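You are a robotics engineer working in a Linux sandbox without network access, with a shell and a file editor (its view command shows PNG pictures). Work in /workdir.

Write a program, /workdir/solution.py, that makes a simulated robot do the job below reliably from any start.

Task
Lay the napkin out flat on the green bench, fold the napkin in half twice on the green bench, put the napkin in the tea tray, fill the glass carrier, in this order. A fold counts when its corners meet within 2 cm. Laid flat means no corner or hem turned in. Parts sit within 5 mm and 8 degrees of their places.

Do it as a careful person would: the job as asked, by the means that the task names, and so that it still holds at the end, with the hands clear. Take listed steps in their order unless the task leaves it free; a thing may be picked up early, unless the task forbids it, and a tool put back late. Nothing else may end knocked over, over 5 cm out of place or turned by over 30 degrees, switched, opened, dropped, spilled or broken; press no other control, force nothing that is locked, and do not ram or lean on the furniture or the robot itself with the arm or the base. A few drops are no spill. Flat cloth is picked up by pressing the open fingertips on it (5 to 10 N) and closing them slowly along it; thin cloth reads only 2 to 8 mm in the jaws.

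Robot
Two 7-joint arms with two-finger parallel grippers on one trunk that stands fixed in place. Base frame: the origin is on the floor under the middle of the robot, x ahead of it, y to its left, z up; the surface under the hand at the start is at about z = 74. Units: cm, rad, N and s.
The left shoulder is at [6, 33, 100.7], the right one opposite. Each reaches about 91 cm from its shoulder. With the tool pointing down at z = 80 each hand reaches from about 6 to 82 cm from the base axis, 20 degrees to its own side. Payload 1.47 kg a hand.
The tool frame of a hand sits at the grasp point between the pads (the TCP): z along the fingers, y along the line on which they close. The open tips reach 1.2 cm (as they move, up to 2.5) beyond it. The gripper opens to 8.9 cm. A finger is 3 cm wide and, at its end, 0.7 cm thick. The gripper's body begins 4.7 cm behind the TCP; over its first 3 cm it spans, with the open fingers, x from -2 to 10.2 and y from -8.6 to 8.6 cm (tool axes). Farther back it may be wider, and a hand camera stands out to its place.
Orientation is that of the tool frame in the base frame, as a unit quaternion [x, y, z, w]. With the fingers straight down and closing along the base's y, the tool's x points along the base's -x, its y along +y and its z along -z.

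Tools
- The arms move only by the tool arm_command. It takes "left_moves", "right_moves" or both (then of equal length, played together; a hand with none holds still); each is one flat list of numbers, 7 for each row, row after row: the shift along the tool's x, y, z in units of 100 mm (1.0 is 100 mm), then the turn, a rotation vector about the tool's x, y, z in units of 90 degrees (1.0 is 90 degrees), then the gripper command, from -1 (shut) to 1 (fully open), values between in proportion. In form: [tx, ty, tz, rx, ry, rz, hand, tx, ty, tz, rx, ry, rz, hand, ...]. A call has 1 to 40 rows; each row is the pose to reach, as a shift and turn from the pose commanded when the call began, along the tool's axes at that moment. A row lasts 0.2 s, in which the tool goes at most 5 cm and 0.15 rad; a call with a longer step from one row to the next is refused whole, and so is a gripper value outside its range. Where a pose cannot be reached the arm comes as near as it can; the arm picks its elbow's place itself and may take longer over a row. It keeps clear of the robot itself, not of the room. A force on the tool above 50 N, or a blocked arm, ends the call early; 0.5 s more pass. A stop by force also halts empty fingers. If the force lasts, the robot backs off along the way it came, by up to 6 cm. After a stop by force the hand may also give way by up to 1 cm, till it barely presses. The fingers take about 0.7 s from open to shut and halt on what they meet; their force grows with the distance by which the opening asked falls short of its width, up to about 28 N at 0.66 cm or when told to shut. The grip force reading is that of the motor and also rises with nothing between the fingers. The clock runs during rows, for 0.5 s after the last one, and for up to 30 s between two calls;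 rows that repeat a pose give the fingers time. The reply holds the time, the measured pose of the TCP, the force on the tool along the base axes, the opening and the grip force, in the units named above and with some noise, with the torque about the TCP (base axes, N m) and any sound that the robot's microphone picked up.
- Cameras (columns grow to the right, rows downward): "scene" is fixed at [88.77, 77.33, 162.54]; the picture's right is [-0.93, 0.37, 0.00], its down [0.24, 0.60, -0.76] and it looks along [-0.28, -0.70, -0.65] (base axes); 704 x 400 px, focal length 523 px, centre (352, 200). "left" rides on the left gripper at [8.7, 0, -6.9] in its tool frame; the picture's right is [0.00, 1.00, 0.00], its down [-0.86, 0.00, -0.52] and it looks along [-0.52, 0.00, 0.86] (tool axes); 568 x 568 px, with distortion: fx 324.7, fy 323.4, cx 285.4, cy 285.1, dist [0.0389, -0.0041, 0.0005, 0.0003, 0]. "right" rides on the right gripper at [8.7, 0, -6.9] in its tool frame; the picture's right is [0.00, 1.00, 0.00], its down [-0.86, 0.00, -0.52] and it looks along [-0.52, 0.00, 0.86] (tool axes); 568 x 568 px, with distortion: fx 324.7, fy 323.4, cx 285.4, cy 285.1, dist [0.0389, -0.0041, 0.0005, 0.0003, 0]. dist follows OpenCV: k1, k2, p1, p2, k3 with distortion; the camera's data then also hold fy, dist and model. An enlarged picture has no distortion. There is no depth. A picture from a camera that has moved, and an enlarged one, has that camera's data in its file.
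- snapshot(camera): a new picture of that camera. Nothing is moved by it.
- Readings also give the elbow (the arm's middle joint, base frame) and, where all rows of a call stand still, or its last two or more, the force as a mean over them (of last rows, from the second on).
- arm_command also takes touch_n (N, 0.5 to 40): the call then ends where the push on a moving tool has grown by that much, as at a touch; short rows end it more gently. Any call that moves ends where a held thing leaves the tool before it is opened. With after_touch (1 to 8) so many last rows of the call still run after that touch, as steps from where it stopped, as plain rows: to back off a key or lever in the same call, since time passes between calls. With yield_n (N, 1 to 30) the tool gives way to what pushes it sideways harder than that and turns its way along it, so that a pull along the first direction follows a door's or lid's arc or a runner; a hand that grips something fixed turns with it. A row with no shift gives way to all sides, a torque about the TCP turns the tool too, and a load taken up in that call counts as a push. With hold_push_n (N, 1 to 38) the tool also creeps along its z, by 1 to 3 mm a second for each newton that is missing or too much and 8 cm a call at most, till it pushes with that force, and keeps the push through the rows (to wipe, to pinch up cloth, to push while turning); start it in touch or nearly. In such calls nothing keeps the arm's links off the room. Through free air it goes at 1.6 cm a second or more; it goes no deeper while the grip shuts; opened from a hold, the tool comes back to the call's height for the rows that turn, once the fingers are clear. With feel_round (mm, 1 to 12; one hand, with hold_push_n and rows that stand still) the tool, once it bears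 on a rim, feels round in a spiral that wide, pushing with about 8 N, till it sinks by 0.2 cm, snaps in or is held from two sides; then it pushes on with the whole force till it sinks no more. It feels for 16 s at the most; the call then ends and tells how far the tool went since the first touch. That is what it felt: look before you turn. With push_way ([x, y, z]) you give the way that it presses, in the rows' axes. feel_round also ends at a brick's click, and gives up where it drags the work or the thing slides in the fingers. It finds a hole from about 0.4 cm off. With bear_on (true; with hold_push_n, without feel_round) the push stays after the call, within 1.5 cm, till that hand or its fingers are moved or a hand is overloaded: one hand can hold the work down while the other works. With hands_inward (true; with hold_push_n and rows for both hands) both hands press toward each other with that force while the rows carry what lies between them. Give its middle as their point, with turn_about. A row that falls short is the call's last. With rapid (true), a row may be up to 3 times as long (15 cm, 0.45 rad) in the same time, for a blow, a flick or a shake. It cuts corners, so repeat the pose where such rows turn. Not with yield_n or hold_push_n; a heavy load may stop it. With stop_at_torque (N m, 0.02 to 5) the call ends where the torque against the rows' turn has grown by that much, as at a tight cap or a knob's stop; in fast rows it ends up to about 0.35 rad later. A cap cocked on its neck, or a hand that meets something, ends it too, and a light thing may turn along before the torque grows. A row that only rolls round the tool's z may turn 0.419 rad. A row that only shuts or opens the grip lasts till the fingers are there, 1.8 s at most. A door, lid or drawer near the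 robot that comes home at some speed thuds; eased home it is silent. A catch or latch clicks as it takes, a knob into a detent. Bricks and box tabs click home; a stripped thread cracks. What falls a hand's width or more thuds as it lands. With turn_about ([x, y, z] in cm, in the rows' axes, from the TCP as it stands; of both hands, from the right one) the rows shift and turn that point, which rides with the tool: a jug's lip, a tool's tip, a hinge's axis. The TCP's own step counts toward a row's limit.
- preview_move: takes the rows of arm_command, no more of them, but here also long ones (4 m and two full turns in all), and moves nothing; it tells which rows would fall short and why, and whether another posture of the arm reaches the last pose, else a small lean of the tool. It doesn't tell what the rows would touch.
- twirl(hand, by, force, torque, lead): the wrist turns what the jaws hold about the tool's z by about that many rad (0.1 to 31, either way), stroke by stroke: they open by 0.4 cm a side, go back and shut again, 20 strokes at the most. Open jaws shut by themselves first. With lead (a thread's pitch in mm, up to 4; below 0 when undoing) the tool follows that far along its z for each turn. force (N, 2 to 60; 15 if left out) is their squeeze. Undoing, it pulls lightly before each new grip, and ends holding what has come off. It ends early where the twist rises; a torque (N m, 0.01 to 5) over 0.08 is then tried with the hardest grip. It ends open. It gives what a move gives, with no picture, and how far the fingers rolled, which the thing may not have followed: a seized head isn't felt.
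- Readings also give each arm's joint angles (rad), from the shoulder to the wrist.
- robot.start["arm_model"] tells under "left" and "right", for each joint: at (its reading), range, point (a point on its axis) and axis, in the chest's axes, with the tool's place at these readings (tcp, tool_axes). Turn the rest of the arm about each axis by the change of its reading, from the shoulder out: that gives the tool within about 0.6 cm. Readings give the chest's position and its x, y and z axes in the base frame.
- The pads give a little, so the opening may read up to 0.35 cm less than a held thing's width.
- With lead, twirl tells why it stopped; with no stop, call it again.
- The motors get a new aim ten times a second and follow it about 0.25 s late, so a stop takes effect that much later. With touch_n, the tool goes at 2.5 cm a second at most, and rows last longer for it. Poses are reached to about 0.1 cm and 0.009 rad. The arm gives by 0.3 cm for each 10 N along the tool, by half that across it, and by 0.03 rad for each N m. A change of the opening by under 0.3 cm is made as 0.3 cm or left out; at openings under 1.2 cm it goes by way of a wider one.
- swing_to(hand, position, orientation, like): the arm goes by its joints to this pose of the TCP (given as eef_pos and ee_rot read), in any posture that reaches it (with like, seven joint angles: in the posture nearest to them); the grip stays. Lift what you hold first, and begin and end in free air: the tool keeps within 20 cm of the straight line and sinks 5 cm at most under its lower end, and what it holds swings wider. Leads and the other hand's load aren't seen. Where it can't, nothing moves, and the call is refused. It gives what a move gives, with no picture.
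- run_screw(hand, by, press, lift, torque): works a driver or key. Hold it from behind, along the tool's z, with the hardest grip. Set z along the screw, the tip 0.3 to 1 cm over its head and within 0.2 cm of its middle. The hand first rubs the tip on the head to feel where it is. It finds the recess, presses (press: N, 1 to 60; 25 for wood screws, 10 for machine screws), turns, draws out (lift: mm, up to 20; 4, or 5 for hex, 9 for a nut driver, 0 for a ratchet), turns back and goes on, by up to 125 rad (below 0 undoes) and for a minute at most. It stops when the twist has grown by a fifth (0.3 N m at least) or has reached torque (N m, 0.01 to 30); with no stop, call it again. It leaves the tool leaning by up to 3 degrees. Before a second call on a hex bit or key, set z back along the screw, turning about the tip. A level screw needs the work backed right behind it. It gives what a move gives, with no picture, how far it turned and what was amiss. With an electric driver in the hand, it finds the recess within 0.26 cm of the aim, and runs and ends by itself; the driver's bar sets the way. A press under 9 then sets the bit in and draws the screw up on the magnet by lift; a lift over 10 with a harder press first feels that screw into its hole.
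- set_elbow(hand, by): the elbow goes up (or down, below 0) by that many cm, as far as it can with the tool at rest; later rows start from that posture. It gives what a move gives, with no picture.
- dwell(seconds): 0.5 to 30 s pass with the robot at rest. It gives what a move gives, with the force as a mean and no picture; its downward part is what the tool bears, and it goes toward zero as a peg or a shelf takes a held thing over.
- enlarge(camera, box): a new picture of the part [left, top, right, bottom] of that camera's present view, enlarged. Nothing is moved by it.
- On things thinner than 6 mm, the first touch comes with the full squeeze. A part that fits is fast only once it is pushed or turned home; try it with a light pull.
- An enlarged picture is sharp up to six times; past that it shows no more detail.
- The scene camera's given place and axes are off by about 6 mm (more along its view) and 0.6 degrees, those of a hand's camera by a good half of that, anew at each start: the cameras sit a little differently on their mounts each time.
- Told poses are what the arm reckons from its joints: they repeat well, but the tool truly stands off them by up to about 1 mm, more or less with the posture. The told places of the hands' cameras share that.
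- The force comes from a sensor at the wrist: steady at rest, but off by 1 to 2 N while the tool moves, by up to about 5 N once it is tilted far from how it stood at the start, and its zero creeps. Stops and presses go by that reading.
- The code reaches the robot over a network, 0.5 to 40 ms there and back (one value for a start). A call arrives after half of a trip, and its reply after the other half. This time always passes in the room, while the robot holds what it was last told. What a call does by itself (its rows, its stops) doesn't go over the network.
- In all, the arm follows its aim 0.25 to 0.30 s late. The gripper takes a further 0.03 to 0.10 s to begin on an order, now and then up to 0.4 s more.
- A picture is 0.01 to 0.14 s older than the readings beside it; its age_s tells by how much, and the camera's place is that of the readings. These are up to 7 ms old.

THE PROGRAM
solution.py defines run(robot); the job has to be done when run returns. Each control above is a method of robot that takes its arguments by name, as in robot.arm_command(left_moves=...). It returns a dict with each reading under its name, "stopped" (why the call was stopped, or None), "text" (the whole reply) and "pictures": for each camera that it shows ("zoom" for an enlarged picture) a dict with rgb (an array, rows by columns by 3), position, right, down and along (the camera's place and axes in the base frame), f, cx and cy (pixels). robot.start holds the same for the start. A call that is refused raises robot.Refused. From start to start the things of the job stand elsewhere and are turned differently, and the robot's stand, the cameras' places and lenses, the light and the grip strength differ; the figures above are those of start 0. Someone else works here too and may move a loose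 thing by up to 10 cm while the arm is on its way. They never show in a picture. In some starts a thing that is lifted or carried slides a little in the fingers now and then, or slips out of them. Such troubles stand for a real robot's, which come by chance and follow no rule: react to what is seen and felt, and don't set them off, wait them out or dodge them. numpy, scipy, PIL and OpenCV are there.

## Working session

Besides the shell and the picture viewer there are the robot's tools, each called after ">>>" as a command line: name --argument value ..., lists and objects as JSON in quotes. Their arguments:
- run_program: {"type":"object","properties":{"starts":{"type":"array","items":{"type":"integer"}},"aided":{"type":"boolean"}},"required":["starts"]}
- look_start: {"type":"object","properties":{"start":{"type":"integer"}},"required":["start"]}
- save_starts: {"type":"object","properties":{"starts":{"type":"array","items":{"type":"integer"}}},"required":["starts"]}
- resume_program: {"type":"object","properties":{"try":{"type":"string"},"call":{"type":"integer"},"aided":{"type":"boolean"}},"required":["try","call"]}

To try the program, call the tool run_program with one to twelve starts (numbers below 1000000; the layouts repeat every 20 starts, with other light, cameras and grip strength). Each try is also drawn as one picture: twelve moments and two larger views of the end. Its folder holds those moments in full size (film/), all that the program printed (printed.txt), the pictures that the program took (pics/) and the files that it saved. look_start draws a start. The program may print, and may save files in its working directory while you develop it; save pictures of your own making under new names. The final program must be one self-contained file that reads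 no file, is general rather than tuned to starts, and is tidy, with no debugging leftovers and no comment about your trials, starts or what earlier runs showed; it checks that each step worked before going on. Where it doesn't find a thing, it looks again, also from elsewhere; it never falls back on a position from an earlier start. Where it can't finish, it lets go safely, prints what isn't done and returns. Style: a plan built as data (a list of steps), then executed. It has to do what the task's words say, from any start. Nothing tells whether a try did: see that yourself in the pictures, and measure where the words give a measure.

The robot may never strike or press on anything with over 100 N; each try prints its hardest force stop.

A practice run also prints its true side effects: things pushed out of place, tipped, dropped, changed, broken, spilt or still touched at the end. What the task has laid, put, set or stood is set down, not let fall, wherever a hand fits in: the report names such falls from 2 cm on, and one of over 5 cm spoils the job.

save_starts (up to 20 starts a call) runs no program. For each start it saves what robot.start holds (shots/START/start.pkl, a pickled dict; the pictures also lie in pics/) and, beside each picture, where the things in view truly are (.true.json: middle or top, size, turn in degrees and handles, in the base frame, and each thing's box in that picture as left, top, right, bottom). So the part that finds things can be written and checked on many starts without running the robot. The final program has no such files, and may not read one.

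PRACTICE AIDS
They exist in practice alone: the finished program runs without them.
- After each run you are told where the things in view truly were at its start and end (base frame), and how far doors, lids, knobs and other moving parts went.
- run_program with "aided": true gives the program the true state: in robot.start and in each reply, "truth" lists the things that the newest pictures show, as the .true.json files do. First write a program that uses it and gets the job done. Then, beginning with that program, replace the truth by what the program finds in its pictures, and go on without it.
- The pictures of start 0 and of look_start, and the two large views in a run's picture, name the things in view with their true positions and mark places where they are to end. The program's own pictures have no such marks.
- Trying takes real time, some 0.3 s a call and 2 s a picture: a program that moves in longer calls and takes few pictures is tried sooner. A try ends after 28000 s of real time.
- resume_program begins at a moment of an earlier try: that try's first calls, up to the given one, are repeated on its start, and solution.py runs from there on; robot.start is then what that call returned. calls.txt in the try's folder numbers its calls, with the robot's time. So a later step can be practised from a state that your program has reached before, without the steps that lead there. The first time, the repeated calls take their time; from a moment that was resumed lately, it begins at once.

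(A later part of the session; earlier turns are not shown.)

```bash
cd /workdir; cat parts/p9_fold.py; cat parts/pb_plan.py; cat dev/x23.py; cat dev/exp.py
```

```text
# ---------------------------------------------------------------- folding the napkin and moving it
RUN = 23.0                          # length of the drag that lays a fold down
FOLD_PINCH, GATHER = 3.6, 6.8       # openings of the jaws for the first fold and for the second
LEAD = (0.25, 0.1)                  # how far beyond the middle line the fingers take the napkin for them
TOP_LAYER = {1: (16.4, NAPKIN), 2: (16.3, 16.3)}    # its size after one fold and after two


def are_workable(poses):
    return all(within_reach(*entry) for entry in poses.items()) and gap_between(poses) > 2.0


class Folder:
    """Folds the napkin by lifting it at its middle line and drawing it down with both halves trailing."""

    def __init__(self, arms, bench, spreader):
        self.arms, self.bench, self.spreader, self.fingers = arms, bench, spreader, spreader.fingers
        self.folds = 0              # how many it has; 0 also while it is lifted
        self.ahead = None           # heading from the first fold to the hems
        self.margins = None         # those of the weave at the far left corner, which stays on top
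        self.seen = []              # the newest views of the folded napkin
        self.tops = []              # and those that show a smooth top layer, each with its weave

    def take(self, holds, pinch, least, most):
        """Pinch pleats, and smooth them away again if one is too thin or too thick. True if they are held."""
        if not self.fingers.approach(holds):
            raise Failure("the hands did not get over the napkin")
        if len(pinch(holds)) == len(holds) and all(least < self.arms.width(hand) < most for hand in holds):
            return True
        trace("   AGAIN", [self.arms.width(h) for h in holds])  # DBG
        self.fingers.smooth(holds)
        self.arms.withdraw()
        return False

    def carry(self, *stops, **options):
        if self.arms.move(*stops, **options) or not all(self.arms.holds(hand) for hand in HANDS if hand in stops[0]):
            raise Failure("the napkin slipped from the fingers or caught on something")

    def drape_poses(self, holds, middle, way, height, trail=0.0):
        """The poses of two hands that hold a fold across a way, with its middle at a place and height."""
        left, right = (holds[hand].pose.tip[:2] for hand in HANDS)
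        turn = wrap(way - 90 - heading(left - right), 180)
        half = norm(left - right) / 2 * unit(heading(left - right) + turn)
        return {hand: tips_pose(hand, middle + SIDE[hand] * half, height, hold.pose.yaw + turn, 0.0,
                                turned(hold.pose.lean, turn) - trail * hold.trail * unit(way))
                for hand, hold in holds.items()}

    def runway(self, holds, wish, way, width):
        """The place nearest to a wish at which a drag along a way can end, with room for cloth and hands."""
        posts, pleat = self.bench.posts(), holds["left"].pleat
        axes, best = unit(way + np.array([0, 90])), (np.inf, None)
        for shift in sorted(itertools.product(np.arange(-8, 9), np.arange(-3, 3.1, 0.5)), key=norm):
            end = wish + shift @ axes
            local = np.abs((posts[:, :2] - end) @ axes.T + ((RUN - pleat) / 2, 0)) - ((RUN + pleat) / 2 + 1, width / 2)
            room = (norm(np.maximum(local, 0)) + np.minimum(local.max(1), 0) - posts[:, 2]).min()
            cost = 0.2 * norm(shift) + max(0.0, 1.0 - room)
            if cost >= best[0]:
                continue
            low = [self.drape_poses(holds, end + ahead * unit(way), way, 0.4) for ahead in (-4, 0, pleat + 0.5)]
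            room = min(clearance(pose.but(grip=3.0), posts) for stop in low for pose in stop.values())
            low.append(self.drape_poses(holds, end, way, 0.4, 1))
            room = min(room, *(clearance(pose, posts) for pose in low[-1].values()))
            cost += 4 * max(0.0, 0.9 - room)
            high = self.drape_poses(holds, end - RUN * unit(way), way, NAPKIN / 2 - pleat + 3)
            if cost < best[0] and room > 0.2 and all(map(are_workable, low + [high])):
                best = (cost, end)
        trace("   runway", best, wish)  # DBG
        return best[1]

    def drape(self, holds, end, way):
        """Let the napkin hang from its pleats, then draw it down toward end, flat enough to sweep the hems back."""
        arms, pleat = self.arms, holds["left"].pleat
        left, right = (holds[hand].pose.tip[:2] for hand in HANDS)
        hang, folds, self.folds = NAPKIN / 2 - pleat, self.folds, 0
        swing = wrap(heading(left - right) + 90 - way, 180)
        self.carry(*(self.drape_poses(holds, between((left + right) / 2, end - RUN * unit(way), share),
                                      way + (1 - share) * swing, height)
                     for share, height in ((0, 7), (0.4, hang), (1, hang + 3))), step=3.5)
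        arms.reading = arms.robot.dwell(seconds=1.0)
        trace_gaps("   hung way %.0f" % way)  # DBG
        self.carry(*(self.drape_poses(holds, end - rest * unit(way), way, height, trail) for rest, height, trail
                     in ((RUN - 1, hang + 1.2, 0), (12, hang - 2.3, 0), (2, 1.6, 1), (0, 0.4, 1))), step=2.0)
        trace_gaps("   landed")  # DBG
        self.lay_over(self.drape_poses(holds, end, way, 0.4), way, pleat)
        self.folds, self.bench.napkin = folds + 1, end - (NAPKIN / 4 - pleat) * unit(way)

    def lay_over(self, poses, way, pleat):
        """Open the jaws a little, push the standing pleats over forward and press them down."""
        def shifted(ahead, up):
            return {hand: tips_pose(hand, pose.tip[:2] + ahead * unit(way), 0.35 + up, pose.yaw, 3.0, pose.lean)
                    for hand, pose in poses.items()}

        ajar = {hand: self.arms.pose(hand).but(grip=1.6).over(0.3) for hand in HANDS}
        self.arms.move({**ajar, "rows": 3}, shifted(0, 0.1), shifted(0.5, 0.6 * pleat),
                       shifted(1.5 + 0.6 * pleat, 0.45 * pleat), shifted(1.5 + 0.7 * pleat, 0.1), step=0.9)
        self.arms.move(shifted(1.5 + 0.7 * pleat, 5.0))
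        self.arms.withdraw()

    def fold_once(self):
        for inside in (2.5, 3.3, 2.9, 3.7, 4.5):
            weaves = [cloth.weave for cloth in self.bench.see_both_ways(44, BENCH + 0.2) if cloth.weave]
            trace("   weaves", [(len(w.found), w.margins, w.at((0, 0))) for w in weaves])  # DBG
            if not weaves:
                raise Failure("the napkin does not lie smooth")
            self.margins, (centre, self.ahead) = weaves[0].margins, self.bench.free_spot()
            holds = {}
            for hand in HANDS:
                points = [(ahead + LEAD[0], SIDE[hand] * (NAPKIN / 2 - inside)) for ahead in (-3, 0, 3)]
                near, middle, far = np.mean([weave.at(points) for weave in weaves], 0)
                holds[hand] = self.fingers.pressing(hand, middle, heading(far - near) + 180 - 90 * SIDE[hand],
                                                    FOLD_PINCH, play=0.0)
            if None not in holds.values():
                end = self.runway(holds, centre - 14 * unit(self.ahead), self.ahead + 180, NAPKIN)
                if end is not None and self.take(holds, self.fingers.pinch, 0.175, 0.5):
                    return self.drape(holds, end, self.ahead + 180)
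        raise Failure("the fingers got no even hold on the napkin's middle")

    def fold_again(self):
        for at_fold, at_hems in ((2.4, 1.8), (2.9, 1.3), (2.0, 2.3), (2.4, 1.8)):
            if not self.tops:
                raise Failure("the folded napkin does not lie smooth")
            outline = np.vstack(self.outlines())
            beside = outline[np.abs(outline[:, 1] + NAPKIN / 2) < 4, 0]
            fold, hems = np.median(beside[beside < -8]), min(0.0, np.median(beside[beside > -8]))
            lines = {"left": (fold + at_fold, LEAD[1] + 0.2), "right": (hems - at_hems, LEAD[1])}
            lines = {hand: self.top_at([(ahead, lead - NAPKIN / 2 + aside) for aside in (-3.4, 0, 3.4)])
                     for hand, (ahead, lead) in lines.items()}
            trace("   sides", fold, hems, [(l[1], heading(l[2] - l[0])) for l in lines.values()])  # DBG
            holds, end = self.second_holds(lines)
            if self.take(holds, self.fingers.gather, 0.225, 0.5):
                return self.drape(holds, end, self.ahead - 90)
            self.look()
        raise Failure("the fingers got no even hold on the folded napkin")

    def second_holds(self, lines):
        """Holds with the jaws closing along these lines, the left hand leant under the right; and the drag's end."""
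        for lean in (28, 31, 34):
            holds = {hand: self.fingers.pressing(hand, middle, heading(left - right) - 90 * SIDE[hand], GATHER,
                                                 [lean * (hand == "left")], 0)
                     for hand, (right, middle, left) in lines.items()}
            if None not in holds.values() and are_workable({hand: hold.pose for hand, hold in holds.items()}):
                middle, way = np.mean([hold.pose.tip[:2] for hold in holds.values()], 0), self.ahead - 90
                holds["right"].trail = 45.0
                end = self.runway(holds, middle + 7 * unit(way), way, NAPKIN / 2 + 2)
                if end is not None:
                    return holds, end
        raise Failure("there is no room for the second fold")

    def frame(self, way):
        return [np.mean(values, 0) for values in zip(*(cloth.frame(way) for cloth in self.seen))]

    def shift(self, goal, square_to):
        """Gather the folded napkin beside its fold, draw it down at a goal and smooth it there."""
        arms, floor = self.arms, self.bench.surface(goal) - BENCH
        middle, turn, size = self.frame(self.ahead - 90)
        offset = (size[0] / 2 - 1.6 - OPEN / 2) * unit(turn) + 2.0 * unit(turn + 90)
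        hold = self.fingers.pressing("right", middle + offset, turn - 90, OPEN, play=0.0)
        self.folds = 0
        if hold is None:
            raise Failure("there is no room to take the folded napkin")
        hold.way = turn     # the finger nearer to the corners stays where it is, so that they stay together
        if not self.take({"right": hold}, self.fingers.gather, 0.1, OPEN):
            raise Failure("the fingers got no hold on the folded napkin")
        swing = wrap(square_to - turn, 90)
        start, way = arms.pose("right"), turn + swing
        end = goal + turned(offset, swing) - (hold.pleat - 1) * unit(way)

        def at(ahead, height):
            return {"right": tips_pose("right", end + ahead * unit(way), floor + height, hold.pose.yaw + swing)}

        self.carry(*({"right": start.but(xy=start.xy - back * unit(turn)).over(height)}
                     for back, height in ((2, 4), (4, 10.5))), step=2.0)
        trace_gaps("   up")  # DBG
        # The tray's rim sweeps the hanging corners back, and the step back at the end turns the fold forward.
        descent = ((-18, 10), (-13, 7.5), (-9, 6.5), (-3.5, 4.9)) if floor else ((-9, 10), (-3.5, 5.6))
        self.carry(at(*descent[0]), step=3.0)
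        self.carry(*(at(*stop) for stop in descent[1:]), at(1, 2.2), at(0, 0.7), step=1.2)
        trace_gaps("   landed %s" % arms.force("right"))  # DBG
        self.fingers.smooth({"right": hold})
        self.folds, self.ahead, self.bench.napkin = 2, way + 90, goal

    def put_in_tray(self):
        self.shift(self.bench.tray[:2], self.bench.tray[2])

    def look(self):
        """Look at the folded napkin and read the weave of its top layer."""
        z = self.bench.surface(self.bench.napkin) + 0.3 + 0.1 * self.folds
        view = (43, z) if self.folds == 1 else (32, z, 4 * unit(self.ahead + 45))
        self.seen = self.bench.see_both_ways(*view)
        self.ahead = self.frame(self.ahead)[1]
        self.tops = [(cloth, weave) for cloth in self.seen
                     if (weave := cloth.top_layer(self.ahead, self.margins, np.array(TOP_LAYER[self.folds])))]
        dump_views("strip" if self.folds == 1 else "stack" if z < BENCH + 0.7 else "tray", self.seen, self.ahead + 90 + 90 * self.folds, self.margins)  # DBG
        trace_fold("fold%d" % self.folds if z < BENCH + 0.7 else "tray", self.seen[0], self.ahead + 90 + 90 * self.folds)  # DBG

    def top_at(self, points):
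        """The places of points of the top layer, given from its far left corner."""
        return np.mean([weave.at(points) for _, weave in self.tops], 0)

    def outlines(self):
        """The outline in each view, as points given in the same way."""
        return [weave.local(cloth.outline) for cloth, weave in self.tops]

    def lay_out(self):
        """Lay the napkin out flat, after opening it if it is folded."""
        if self.folds == 2 and self.bench.surface(self.bench.napkin) > BENCH:
            self.shift(*self.bench.free_spot())
            self.look()
        folds, self.folds = self.folds, 0
        if folds == 2:
            self.open_stack()
        elif folds == 1 and self.tops:
            self.open_strip()
        self.spreader.lay_flat()

    def open_strip(self):
        left, right = self.top_at([(0, 0), (0, -NAPKIN)])
        self.spreader.unfold(self.seen[0], Tip(left, (self.ahead + 180, self.ahead + 270), match=1.0, shared=1),
                             Tip(right, (self.ahead + 90, self.ahead + 180), match=1.0, shared=0))

    def open_stack(self):
        middle, turn, _ = self.frame(self.ahead)
        axes, outer = unit(turn + np.array([0, 90])), self.seen[0].ends_of_side(turn)[1]
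        top = self.top_at((0, 0)) if self.tops else None
        if top is None or norm(top - outer) > 3:
            top = outer - (0.8, 1.2) @ axes
        upper, other = (Tip(xy, (turn + 180, turn + 270), match=1.0, shared=0)
                        for xy in (top, outer - (0.8, 0.8) @ axes))
        self.spreader.unfold(self.seen[0], upper, other, middle - 11 * axes[1])


# ---------------------------------------------------------------- the plan
@dataclass
class Step:
    """A part of the job. Its check returns what is amiss, if anything."""
    name: str
    act: object
    check: object = None
    back_to: str = None     # the step to begin again with when it goes wrong; by default itself
    tries: int = 3
    undo: object = None     # what is done first if its check finds something amiss


def make_plan(spreader, folder, loader):
    room = "make room for the napkin"
    return [Step(room, loader.make_room),
            Step("lay the napkin out flat", spreader.lay_flat, None, room),
            Step("fold the napkin in half", folder.fold_once, folder.check_strip, room, 10, folder.open_strip),
            Step("fold the napkin in half again", folder.fold_again, folder.check_stack, room, 10, folder.open_stack),
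            Step("put the napkin in the tray", folder.put_in_tray, folder.check_stack, room, 6, folder.open_stack),
            *(Step(f"stand glass {number} in the carrier", loader.load_glass) for number in (1, 2, 3, 4))]


def execute(plan, bench, let_go):
    """Do the steps in order, going back where one fails. Returns what is not done."""
    names, amiss, index = [step.name for step in plan], {}, 0
    while index < len(plan):
        step = plan[index]
        try:
            if not bench.known:
                bench.survey()
            step.act()
            amiss[step.name], stuck = step.check and step.check(), False
            if amiss[step.name] and step.undo and step.tries > 1:
                step.undo()
        except (Failure, bench.arms.robot.Refused) as failure:
            amiss[step.name], stuck = str(failure), True
            let_go()
            bench.known &= not isinstance(failure, Moved)
        print(f"{step.name}: {amiss[step.name] or 'done'}")
        trace("STEP", step.name, ":", amiss[step.name])  # DBG
        step.tries -= bool(amiss[step.name])
        if DBG["t"] > EXP["until"] and index < 5: step.tries = 0  # DBG
        if amiss[step.name] and step.tries > 0:
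            index = names.index(step.back_to or step.name)
        elif stuck:
            break
        else:
            index += 1
    return [name for name in names[:index] if amiss[name]] + names[index:]


def run(robot):
    arms = Arms(robot)
    bench = Bench(arms)
    spreader, loader = Spreader(arms, bench), Loader(arms, bench)

    def let_go():
        loader.give_up()
        spreader.fingers.give_up()

    undone = execute(make_plan(spreader, Folder(arms, bench, spreader), loader), bench, let_go)
    for hand in HANDS:
        arms.park(hand)
    print("Not done: " + "; ".join(undone) if undone else "The job is done.")
def gap_now(n):
    C=own(); return np.sort(norm(C[:,None]-C)[np.triu_indices(4,1)])[n]
def probe(F,side,ds):
    arms,b=F.arms,F.bench
    if not F.tops: return
    def P(d): return np.array([-d*.7071,-d*.7071 if side==0 else -NAPKIN+d*.7071])
    way=heading(F.top_at(P(0))-F.top_at(P(4)))
    yaw=min((way+90)%180+np.array([0,180]),key=lambda y:abs(y-arms.pose('right').yaw)+1e3*(not 35<y-bearing('right',F.top_at(P(0)))<325))
    s=b.surface(b.napkin)-BENCH
    poses=[tips_pose('right',F.top_at(P(d))+0.7*unit(way),s+0.04*F.folds,yaw) for d in ds]
    ok=[clearance(p,b.posts())>0.2 for p in poses]; ds=[d for d,o in zip(ds,ok) if o]; poses=[d for d,o in zip(poses,ok) if o]
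    if len(ds)<2: trace('   probe no room'); return
    if not arms.travel({'right':poses[0].raised(2)}): return
    arms.move({'right':poses[0].raised(1.5),'rows':4}); f0=arms.force('right')[2]; out=[]; L0=np.mean([w.local(own()[:,:2]) for c,w in F.tops],0)
    for d,p in zip(ds,poses):
        arms.move({'right':arms.pose('right').but(z=p.z+1.0)},{'right':p.raised(1.0)},{'right':p.raised(0.4)},{'right':p,'step':0.2},{'right':p,'rows':3})
        out.append((d,'%d'%round(1000*(arms.pose('right').tip[2]-s-BENCH)),round(arms.force('right')[2]-f0,2)))
    arms.move({'right':arms.pose('right').raised(3)},step=1.5)
    L=np.mean([w.local(own()[:,:2]) for c,w in F.tops],0)
    trace('PROBE',F.folds,side,round(s,1),out,'before',L0.round(2).tolist(),'after',L.round(2).tolist(),'lean',norm(poses[0].lean).round())
def run(robot):
    global LEAD
    v=int(os.getcwd().split('start')[-1]); robot=Spy(robot); rnd=random.Random(v); EXP['until']=560
    arms=Arms(robot); bench=Bench(arms); S=Spreader(arms,bench); F=Folder(arms,bench,S); L=Loader(arms,bench); fails=0
    while fails<6 and DBG['t']<EXP['until']:
        try:
            if not bench.known: bench.survey()
            EXP.update(shift1=LEAD[0],shift2=LEAD[1]); trace('EXP',EXP)
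            L.make_room(); F.lay_out(); trace('DONE lay_flat'); trace('FLAT',0,own().tolist())
            F.fold_once(); F.look()
            if v%3==0:
                for side in (0,1): probe(F,side,(4,1.4,0.7,-1.5))
                F.look()
            if gap_now(1)>2.0 and DBG['t']<430: trace('UNFOLD strip'); continue
            F.fold_again(); F.look(); probe(F,0,(4,2.0,1.5,1.0,0.5,-2)); trace_gaps('   probed')
            if gap_now(5)<2.6:
                F.put_in_tray(); F.look(); probe(F,0,(4,2.0,1.5,1.0,0.5)); trace_gaps('   probed')
            if DBG['t']>EXP['until']-130: break
            trace('UNFOLD stack')
        except Failure as e:
            trace('FAIL',e); fails+=1; L.give_up(); S.fingers.give_up(); S.held={}
            if isinstance(e,Moved): bench.known=False
        except Exception as e:
            import traceback; trace('FAIL EXC',traceback.format_exc()); fails+=3; S.fingers.give_up(); S.held={}
import os,random
EXP=dict(until=1e9)
```

```bash
cd /workdir; cat parts/p3_cloth.py; cat dev/w6.py; cat dev/w4.py
```

```text
# ---------------------------------------------------------------- the napkin in a picture
@dataclass(eq=False)
class Tip:
    """A place on the napkin's outline where a hand could pinch it."""
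    xy: np.ndarray
    hems: tuple             # headings of the outline from there, the anticlockwise one first
    cramped: tuple = (0, 0)  # for each hem, how far the outline strays from it where a pinch would be
    match: float = 0.0      # how well the checks there fit a corner of the napkin
    stripes: tuple = (0, 0)  # for each hem of that corner, 1 if it carries a stripe
    due: np.ndarray = None  # at a spread napkin's corner, where its hems would meet
    missing: float = None   # and how far the cloth stays short of that
    shared: int = None      # at a folded napkin's corner, the hem that leads to the other corner to be taken

    @property
    def is_corner(self):
        return self.match > 0.78

    @property
    def doubt(self):
        """0 for a clean corner of the napkin, more for one that is rumpled or turned in."""
        return min(4.0, 15 * max(0.0, 0.93 - self.match)) + 2 * max(0.0, (self.missing or 0.0) - 0.5)

    @property
    def opening(self):
        return (self.hems[1] - self.hems[0]) % 360

    @property
    def outward(self):
        return self.hems[0] + self.opening / 2 + 180


@dataclass
class Weave:
    """Tells where the points of a smooth layer of the napkin lie, from the crossings of its stripes."""
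    fit: RBFInterpolator
    found: np.ndarray       # the crossings that were found, in cm along the stripes
    origin: np.ndarray = None

    @property
    def is_complete(self):
        return len(self.found) >= 95 and np.allclose(np.ptp(self.found, axis=0), 9 * CHECK)

    @property
    def margins(self):
        """With the origin in the napkin's middle: how far its far and left hems lie beyond their last stripes."""
        return self.origin + NAPKIN / 2 - self.found.max(0)

    @property
    def corners(self):
        return self.at(square(0, 0, NAPKIN / 2))

    @property
    def skew(self):
        """By how much the diagonal from near left is longer than the other."""
        return norm(self.corners[0] - self.corners[2]) - norm(self.corners[1] - self.corners[3])

    def at(self, points):
        """The places of points, given in cm along the stripes from the origin, ahead and to the left."""
        return self.fit(self.origin + np.reshape(points, (-1, 2))).reshape(np.shape(points))

    def local(self, places):
        """The points that lie at these places."""
        points = self.found.mean(0) - self.origin
        back = np.linalg.inv(self.at(points + np.eye(2)) - self.at(points))
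        for _ in range(7):
            points = points + (places - self.at(points)) @ back
        return points


class Cloth:
    """The napkin as one map shows it: its mask, outline and tips."""

    def __init__(self, chart, front=0.0):
        self.chart = chart
        warm = (chart.blur(chart.pale, 0.08) > 0.065) & (chart.blur(chart.red - chart.blue, 0.08) > 0.04)
        red = chart.blur(chart.red, 0.15)
        dots = (red > 0.34) & (red - chart.blur(red, 1.0) > 0.08) & (chart.light > -1.2) & chart.seen
        mask = warm & (chart.light > -1.1) & chart.seen & (chart.grid[..., 0] > front)
        mask = ndimage.binary_opening(mask & (chart.distance(dots) < 4.0), iterations=2)
        self.mask = largest_patch(mask, dots)
        self.area = self.mask.sum() * chart.cell ** 2
        self.found = self.area > 25 and dots[self.mask].mean() > 0.02
        if self.found:
            self.centre = chart.grid[self.mask].mean(0)
            self.outline = chart.outline(self.mask)
            fingers = (chart.light < -0.9) & (chart.blur(chart.blue - chart.red, 0.2) < 0.25)
            hidden = np.pad(~chart.seen[1:-1, 1:-1], 1, constant_values=True)
            hidden |= ndimage.binary_opening(fingers & ~self.mask, iterations=round(0.6 / chart.cell))
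            self.whole = chart.distance(hidden)[self.mask].min() > 0.4

    def tips(self):
        """The pointed places of the outline."""
        line = self.outline
        ahead, behind = np.roll(line, -16, 0) - line, np.roll(line, 16, 0) - line
        angle = (heading(behind) - heading(ahead)) % 360
        sharpest = angle == ndimage.minimum_filter1d(angle, 21, mode="wrap")
        return [self.tip(index) for index in np.flatnonzero(sharpest & (angle < 140))]

    def edges(self):
        """Places all along the outline."""
        return [self.plain_tip(index) for index in range(0, len(self.outline), 30)]

    def corners(self):
        """Where the hems of a spread-out napkin meet or would meet, anticlockwise from near left."""
        line, tips, corners = self.outline, self.tips(), []
        box = cv2.boxPoints(cv2.minAreaRect(line.astype(np.float32)))
        for way in sorted(heading(box - box.mean(0)), key=lambda way: (way - 90) % 360):
            index = (line @ unit(way)).argmax()
            arms = [line[(index + side * np.arange(45, 125)) % len(line)] for side in (1, -1)]
            ways = np.array([arm[40:].mean(0) - arm[:40].mean(0) for arm in arms])
            point = crossing(arms[0].mean(0), ways[0], arms[1].mean(0), ways[1])
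            tip = min(tips, key=lambda tip: norm(tip.xy - point) - 2 * tip.match, default=None)
            missing = max(0.0, (point - line[index]) @ unit(way))
            if tip is None or (not tip.is_corner and missing > 1.0) or norm(tip.xy - point) > 3:
                tip = self.plain_tip(norm(line - point).argmin())
            if tip.match < 0.85 and missing < 1.6:
                tip = replace(tip, xy=point, cramped=(0, 0))
            hems = tip.hems if tip.match > 0.9 else tuple(heading(ways))
            corners.append(replace(tip, hems=hems, due=point, missing=missing))
        return corners

    def worst_corner(self):
        """That corner of a spread-out napkin which is most turned in, judged by the weave if it shows."""
        tips = self.corners()
        if self.weave:
            tips = [replace(tip, due=due, missing=norm(self.outline - due).min() - 0.6 * (tip.match > 0.9))
                    for tip, due in zip(tips, self.weave.corners)]
        return max(tips, key=lambda tip: tip.missing)

    def checks(self, way, inset=0.0):
        """The checks of the top layer, followed outward from the middle; None if they are not regular."""
        red = self.chart.blur(self.chart.red, 0.3)
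        peaks = (red == ndimage.maximum_filter(red, round(2.2 / self.chart.cell))) & (red > 0.3)
        dots = cKDTree(self.chart.grid[peaks & (self.chart.distance(~self.mask) > inset)])
        if dots.n < 12:
            return None
        steps = CHECK * np.mgrid[-6:7, -6:7].reshape(2, -1).T
        places = dots.data[dots.query(self.centre)[1]] + steps @ unit(self.frame(way)[1] + np.array([0, 90]))
        for ring in (1, 2, 3, 4, 5, 6, 6, 6):
            gap, index = dots.query(places)
            near = (gap < 1.1) & (np.abs(steps).max(1) < (ring + 0.5) * CHECK)
            if near.sum() < 7:
                return None
            fit = RBFInterpolator(steps[near], dots.data[index[near]], smoothing=5)
            places = fit(steps)
        return Weave(fit, steps[near])

    @cached_property
    def weave(self):
        """The weave of a spread-out napkin, with the origin in its middle; None if it is not all in sight."""
        weave = self.checks(0)
        if weave is None or not weave.is_complete:
            return None
        # Of two opposite hems, one carries a stripe.
        middles = square((weave.found.min(0) + weave.found.max(0)) / 2, 0, (CHECK - STRIPE) / 2)
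        return replace(weave, origin=middles[norm(weave.fit(middles) - self.centre).argmin()])

    def top_layer(self, way, margins, size):
        """The weave of a folded napkin's top layer, with the origin in the corner ahead and to the left."""
        weave = self.checks(way, 1.8)
        if weave is None:
            return None
        middle = weave.found.mean(0)
        place = weave.fit(middle[None])[0]
        rough = middle + size - [self.depth(place, self.frame(way)[1] + turn) for turn in (180, 270)]
        return replace(weave, origin=rough + wrap(margins - rough, CHECK))

    def frame(self, way):
        """The middle, the turn (near to way) and the two sizes of the napkin, taken as a rectangle."""
        turn = way + wrap(cv2.minAreaRect(self.outline.astype(np.float32))[2] - way, 90)
        axes = unit(turn + np.array([0, 90]))
        low, high = np.percentile(self.outline @ axes.T, (9, 91), axis=0)
        return (low + high) / 2 @ axes, turn, high - low

    def ends_of_side(self, way):
        """The two ends of that side of the napkin which faces a way, the right one first."""
        middle, turn, size = self.frame(way)
        axes, ends = unit(turn + np.array([0, 90])), []
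        for side in (-1, 1):
            local = (self.outline - middle) @ axes.T * (1, side)
            short = size / 2 - local
            ahead, aside = (np.median(local[(np.abs(short[:, 1 - k] - 3.5) < 2) & (local[:, k] > 0), k]) for k in (0, 1))
            ends.append(middle + (ahead, side * aside) @ axes)
        return np.array(ends)

    def depth(self, point, way):
        """How far the outline lies from a point within it, going one way."""
        local = (self.outline - point) @ unit(way + np.array([0, 90])).T
        return np.median(local[(local[:, 0] > 0) & (np.abs(local[:, 1]) < 4), 0])

    def stray(self):
        """How far corners and hems lie from where the weave of a spread-out napkin puts them."""
        weave = self.weave if self.area > 0.92 * NAPKIN ** 2 else None
        if weave is None:
            return np.inf
        corners = square(0, 0, NAPKIN / 2)
        places = weave.at(np.linspace(corners, np.roll(corners, 1, 0), 30))
        stray = cKDTree(self.outline).query(places)[0]
        for tip in self.tips():     # a corner that shows all its checks is not turned in
            stray -= 0.6 * (tip.match > 0.9) * (norm(places - tip.xy) < 3)
        trace("   weave", len(weave.found), "area", self.area / NAPKIN ** 2, "corners", stray[0], "hems", stray[3:-3].max(0))  # DBG
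        return stray.max()

    def plain_tip(self, index):
        """The tip at an outline point, with the ways that the outline takes from there."""
        line = self.outline
        arms = [line[(index + way * np.arange(4, 64)) % len(line)] - line[index] for way in (1, -1)]
        hems = [heading(arm[20:40].mean(0) - arm[:15].mean(0)) for arm in arms]
        return Tip(line[index], tuple(hems), tuple(np.abs(arm @ unit(hem + 90)).mean()
                                                    for arm, hem in zip(arms, hems)))

    def tip(self, index):
        """Fit the checks beside an outline point to each kind of corner that the napkin has."""
        line = self.outline
        arms = [line[(index + way * np.arange(4, 24)) % len(line)] for way in (1, -1)]
        ways = np.array([arm[10:].mean(0) - arm[:10].mean(0) for arm in arms])
        ways /= norm(ways)[:, None]
        tip = self.plain_tip(index)
        if not 45 < (heading(ways[1]) - heading(ways[0])) % 360 < 130:
            return tip
        point = crossing(arms[0].mean(0), ways[0], arms[1].mean(0), ways[1])
        if norm(point - tip.xy) < 0.6:
            tip.xy = point
        steps = np.arange(0.2, 3.9, 0.2)
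        u, v = (axis.ravel() for axis in np.meshgrid(steps, steps))
        u, v = u[u + v < 6.0], v[u + v < 6.0]
        sides = [np.array([scale * unit(heading(way) + turn) for scale in (0.78, 0.9, 1.0, 1.08)
                           for turn in (-8, 0, 8)]) for way in ways]
        points = (tip.xy + u[:, None] * sides[0][:, None, None]
                  + v[:, None] * sides[1][None, :, None]).reshape(-1, len(u), 2)
        tone = np.interp(self.chart.sample(self.chart.red, points), (0.15, 0.31, 0.6), (0, 1, 2))
        tone -= tone.mean(1, keepdims=True)
        for first, second in itertools.product((0, 1), repeat=2):
            pattern = stripe_share(u, first) + stripe_share(v, second)
            pattern -= pattern.mean()
            match = (tone @ pattern / (norm(tone) * norm(pattern) + 1e-9)).max()
            if match > tip.match:
                tip.match, tip.stripes = match, (second, first)
        return tip


def stripe_share(distance, hem_is_striped):
    """1 on a stripe and 0 between stripes, at a distance from a hem."""
    middle = STRIPE / 2 if hem_is_striped else CHECK - STRIPE / 2
    return np.clip((STRIPE / 2 - np.abs(wrap(distance - middle, CHECK))) / 0.3 + 0.5, 0, 1)


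# class of every flat napkin before a fold, with the folds' results
exec(open('/workdir/dev/lv.py').read())
import json,re,ast,sys
from PIL import Image
np.set_printoptions(precision=1,suppress=True,linewidth=200,floatmode='fixed',sign=' ')
M=np.load('/workdir/viz/shape.npy'); g=np.stack(np.meshgrid(np.linspace(-15,15,11),np.linspace(-15,15,11),indexing='ij'),-1).reshape(-1,2); A=np.c_[g,np.ones(len(g))]
def unaff(r): r=r.reshape(-1,2); return r-A@np.linalg.lstsq(A,r,rcond=None)[0]
def canon(r,m,T):
    r=r.reshape(11,11,2).copy()
    if m[0]>1: r=r[::-1]*(-1,1)
    if m[1]>1: r=r[:,::-1]*(1,-1)
    if T: r=r.transpose(1,0,2)[...,::-1]
    return r
def klass(w):
    p=w.at(g); a,b=g,p-p.mean(0); U,S,Vt=np.linalg.svd(b.T@a); r=b@(U@Vt)-a; m=w.margins
    e=[np.sqrt(((unaff(canon(r,m,T))-unaff(M))**2).mean()) for T in (0,1)]
    bow=np.mean([[ (w.local(np.mean(w.at([(0,14.25),(0,-14.25)]),0)[None]))[0,0], (w.local(np.mean(w.at([(14.25,0),(-14.25,0)]),0)[None]))[0,1]]],0)
    return 'ACBD'[2*(m[0]>1)+(m[1]>1)]+str(int(np.argmin(e))),round(min(e),2),bow
def C_of(l):
    m=re.search(r'\[\[.*?\]\]',l); return np.array(ast.literal_eval(m.group(0)))
rows=[]
for run in sorted(sum([glob.glob('/workdir/runs/'+s) for s in sys.argv[1:]],[])):
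    pics=sorted(glob.glob(run+'/pics/*_right.json')); P=[json.load(open(p)) for p in pics]; log=open(run+'/log.txt').readlines(); last=-1
    for a in sorted(glob.glob(run+'/views*strip.pkl')):
        d=pickle.load(open(a,'rb')); pos=np.array(d['views'][0][0]['position'])
        fl=[i for i,l in enumerate(log) if l.split()[1:2]==['FLAT'] and float(l.split()[0])<d['t']]
        if not fl or fl[-1]==last: continue
        last=fl[-1]
        k=[i for i,p in enumerate(P) if norm(np.array(p['position'])-pos)<1e-3]
        if not k: continue
        pic0,place,axes,centre,z=d['views'][0]; told=np.array([pic0['right'],pic0['down'],pic0['along']],float)
        mount=np.r_[(place-pic0['position'])@told.T,Rotation.from_matrix(axes@np.linalg.inv(told)).as_rotvec(degrees=True)]
        ks=[]
        for j in (k[0]-2,k[0]-1):
            c=Cloth(Map(View(dict(P[j],rgb=np.array(Image.open(pics[j][:-4]+'png').convert('RGB'))),mount),centre+(8,0),27,BENCH+0.2),centre[0]-12)
            if c.found and c.weave: ks.append(klass(c.weave))
        if not ks: continue
        C=C_of(log[last])[:,:2]; C=C-C.mean(0); o=[(C@v).argmax() for v in ((1,1),(-1,1),(-1,-1),(1,-1))]; s=[]; n=0; got=0
        for l in log[last+1:]:
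            w=l.split()
            if len(w)<2: continue
            if w[1] in('FLAT','UNFOLD','FAIL'): break
            if w[1]=='lifted' and not got: s.append(' '.join(w[2:]))
            if w[1]=='hung' and w[2]=='way': way=float(w[3])
            if w[1]=='fold1' and 'pairs' in l and not got:
                C1=C_of(l[l.index('call'):])[o]; got=1; u=unit(way+180); ax=np.array([u,[-u[1],u[0]]]); s+=['L',(C1[1]-C1[0])[:2]@ax.T,'R',(C1[2]-C1[3])[:2]@ax.T]
            if w[1]=='shut' and got==1: s.append(l.split('shut')[1].split('call')[0].strip())
            if w[1] in('fold2','tray') and 'pairs' in l and got<3:
                E=C_of(l[l.index('call'):])[o]; v=unit(way+180); u=np.array([v[1],-v[0]]); Q=(E-E[0])[:,:2]@np.array([u,v]).T; got+=1
                s+=['|',Q[1],Q[2],Q[3],'%.2f'%norm(E[:,None]-E).max()]
        rows.append((ks[0][0],run[14:].replace('start',''),'%s'%[k[1] for k in ks],np.mean([k[2] for k in ks],0),*s))
for r in sorted(rows,key=lambda r:r[0]): print(*r)
import pickle,numpy as np,itertools
from scipy.interpolate import RegularGridInterpolator as RG
np.set_printoptions(precision=1,suppress=True,linewidth=200,floatmode='fixed',sign=' ')
M=np.load('viz/shape.npy'); ax=np.linspace(-15,15,11)
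def shape(m,T):
    r=M.copy()
    if T: r=r.transpose(1,0,2)[...,::-1]
    if m[1]>1: r=r[:,::-1]*(1,-1)
    if m[0]>1: r=r[::-1]*(-1,1)
    f=RG((ax,ax),r,bounds_error=False,fill_value=None)
    return lambda p:np.array(p,float)+f(np.array(p,float)).reshape(np.shape(p))
def refl(x,a,b):
    d=(b-a)/np.linalg.norm(b-a); return 2*(a+np.outer((x-a)@d,d)).reshape(x.shape)-x
H=16.75
if __name__=='__main__':
  for m0,m1,T in itertools.product((0.5,2.9),(0.5,2.9),(0,1)):
    X=shape((m0,m1),T); a,b=X((0,14.25)),X((0,-14.25))
    B=lambda p:refl(X(p),a,b)
    To,Bo,Ti,Bi=X((H,H)),X((H,-H)),B((-H,H)),B((-H,-H))
    c,d=X((2.2,0)),X((15,0)); ci,di=B((-2.2,0)),B((-15,0))
    print((m0,m1,T),'L',Ti-To,'R',Bi-Bo,'| Bo-To',refl(Bo,c,d)-To,'Bi-Ti own',refl(Bi,ci,di)-Ti,'Bi-To outer chord',refl(Bi,c,d)-To,'| inner mid - outer mid',di-d,'bow',X((0,0))[0]-(a+b)[0]/2)
```

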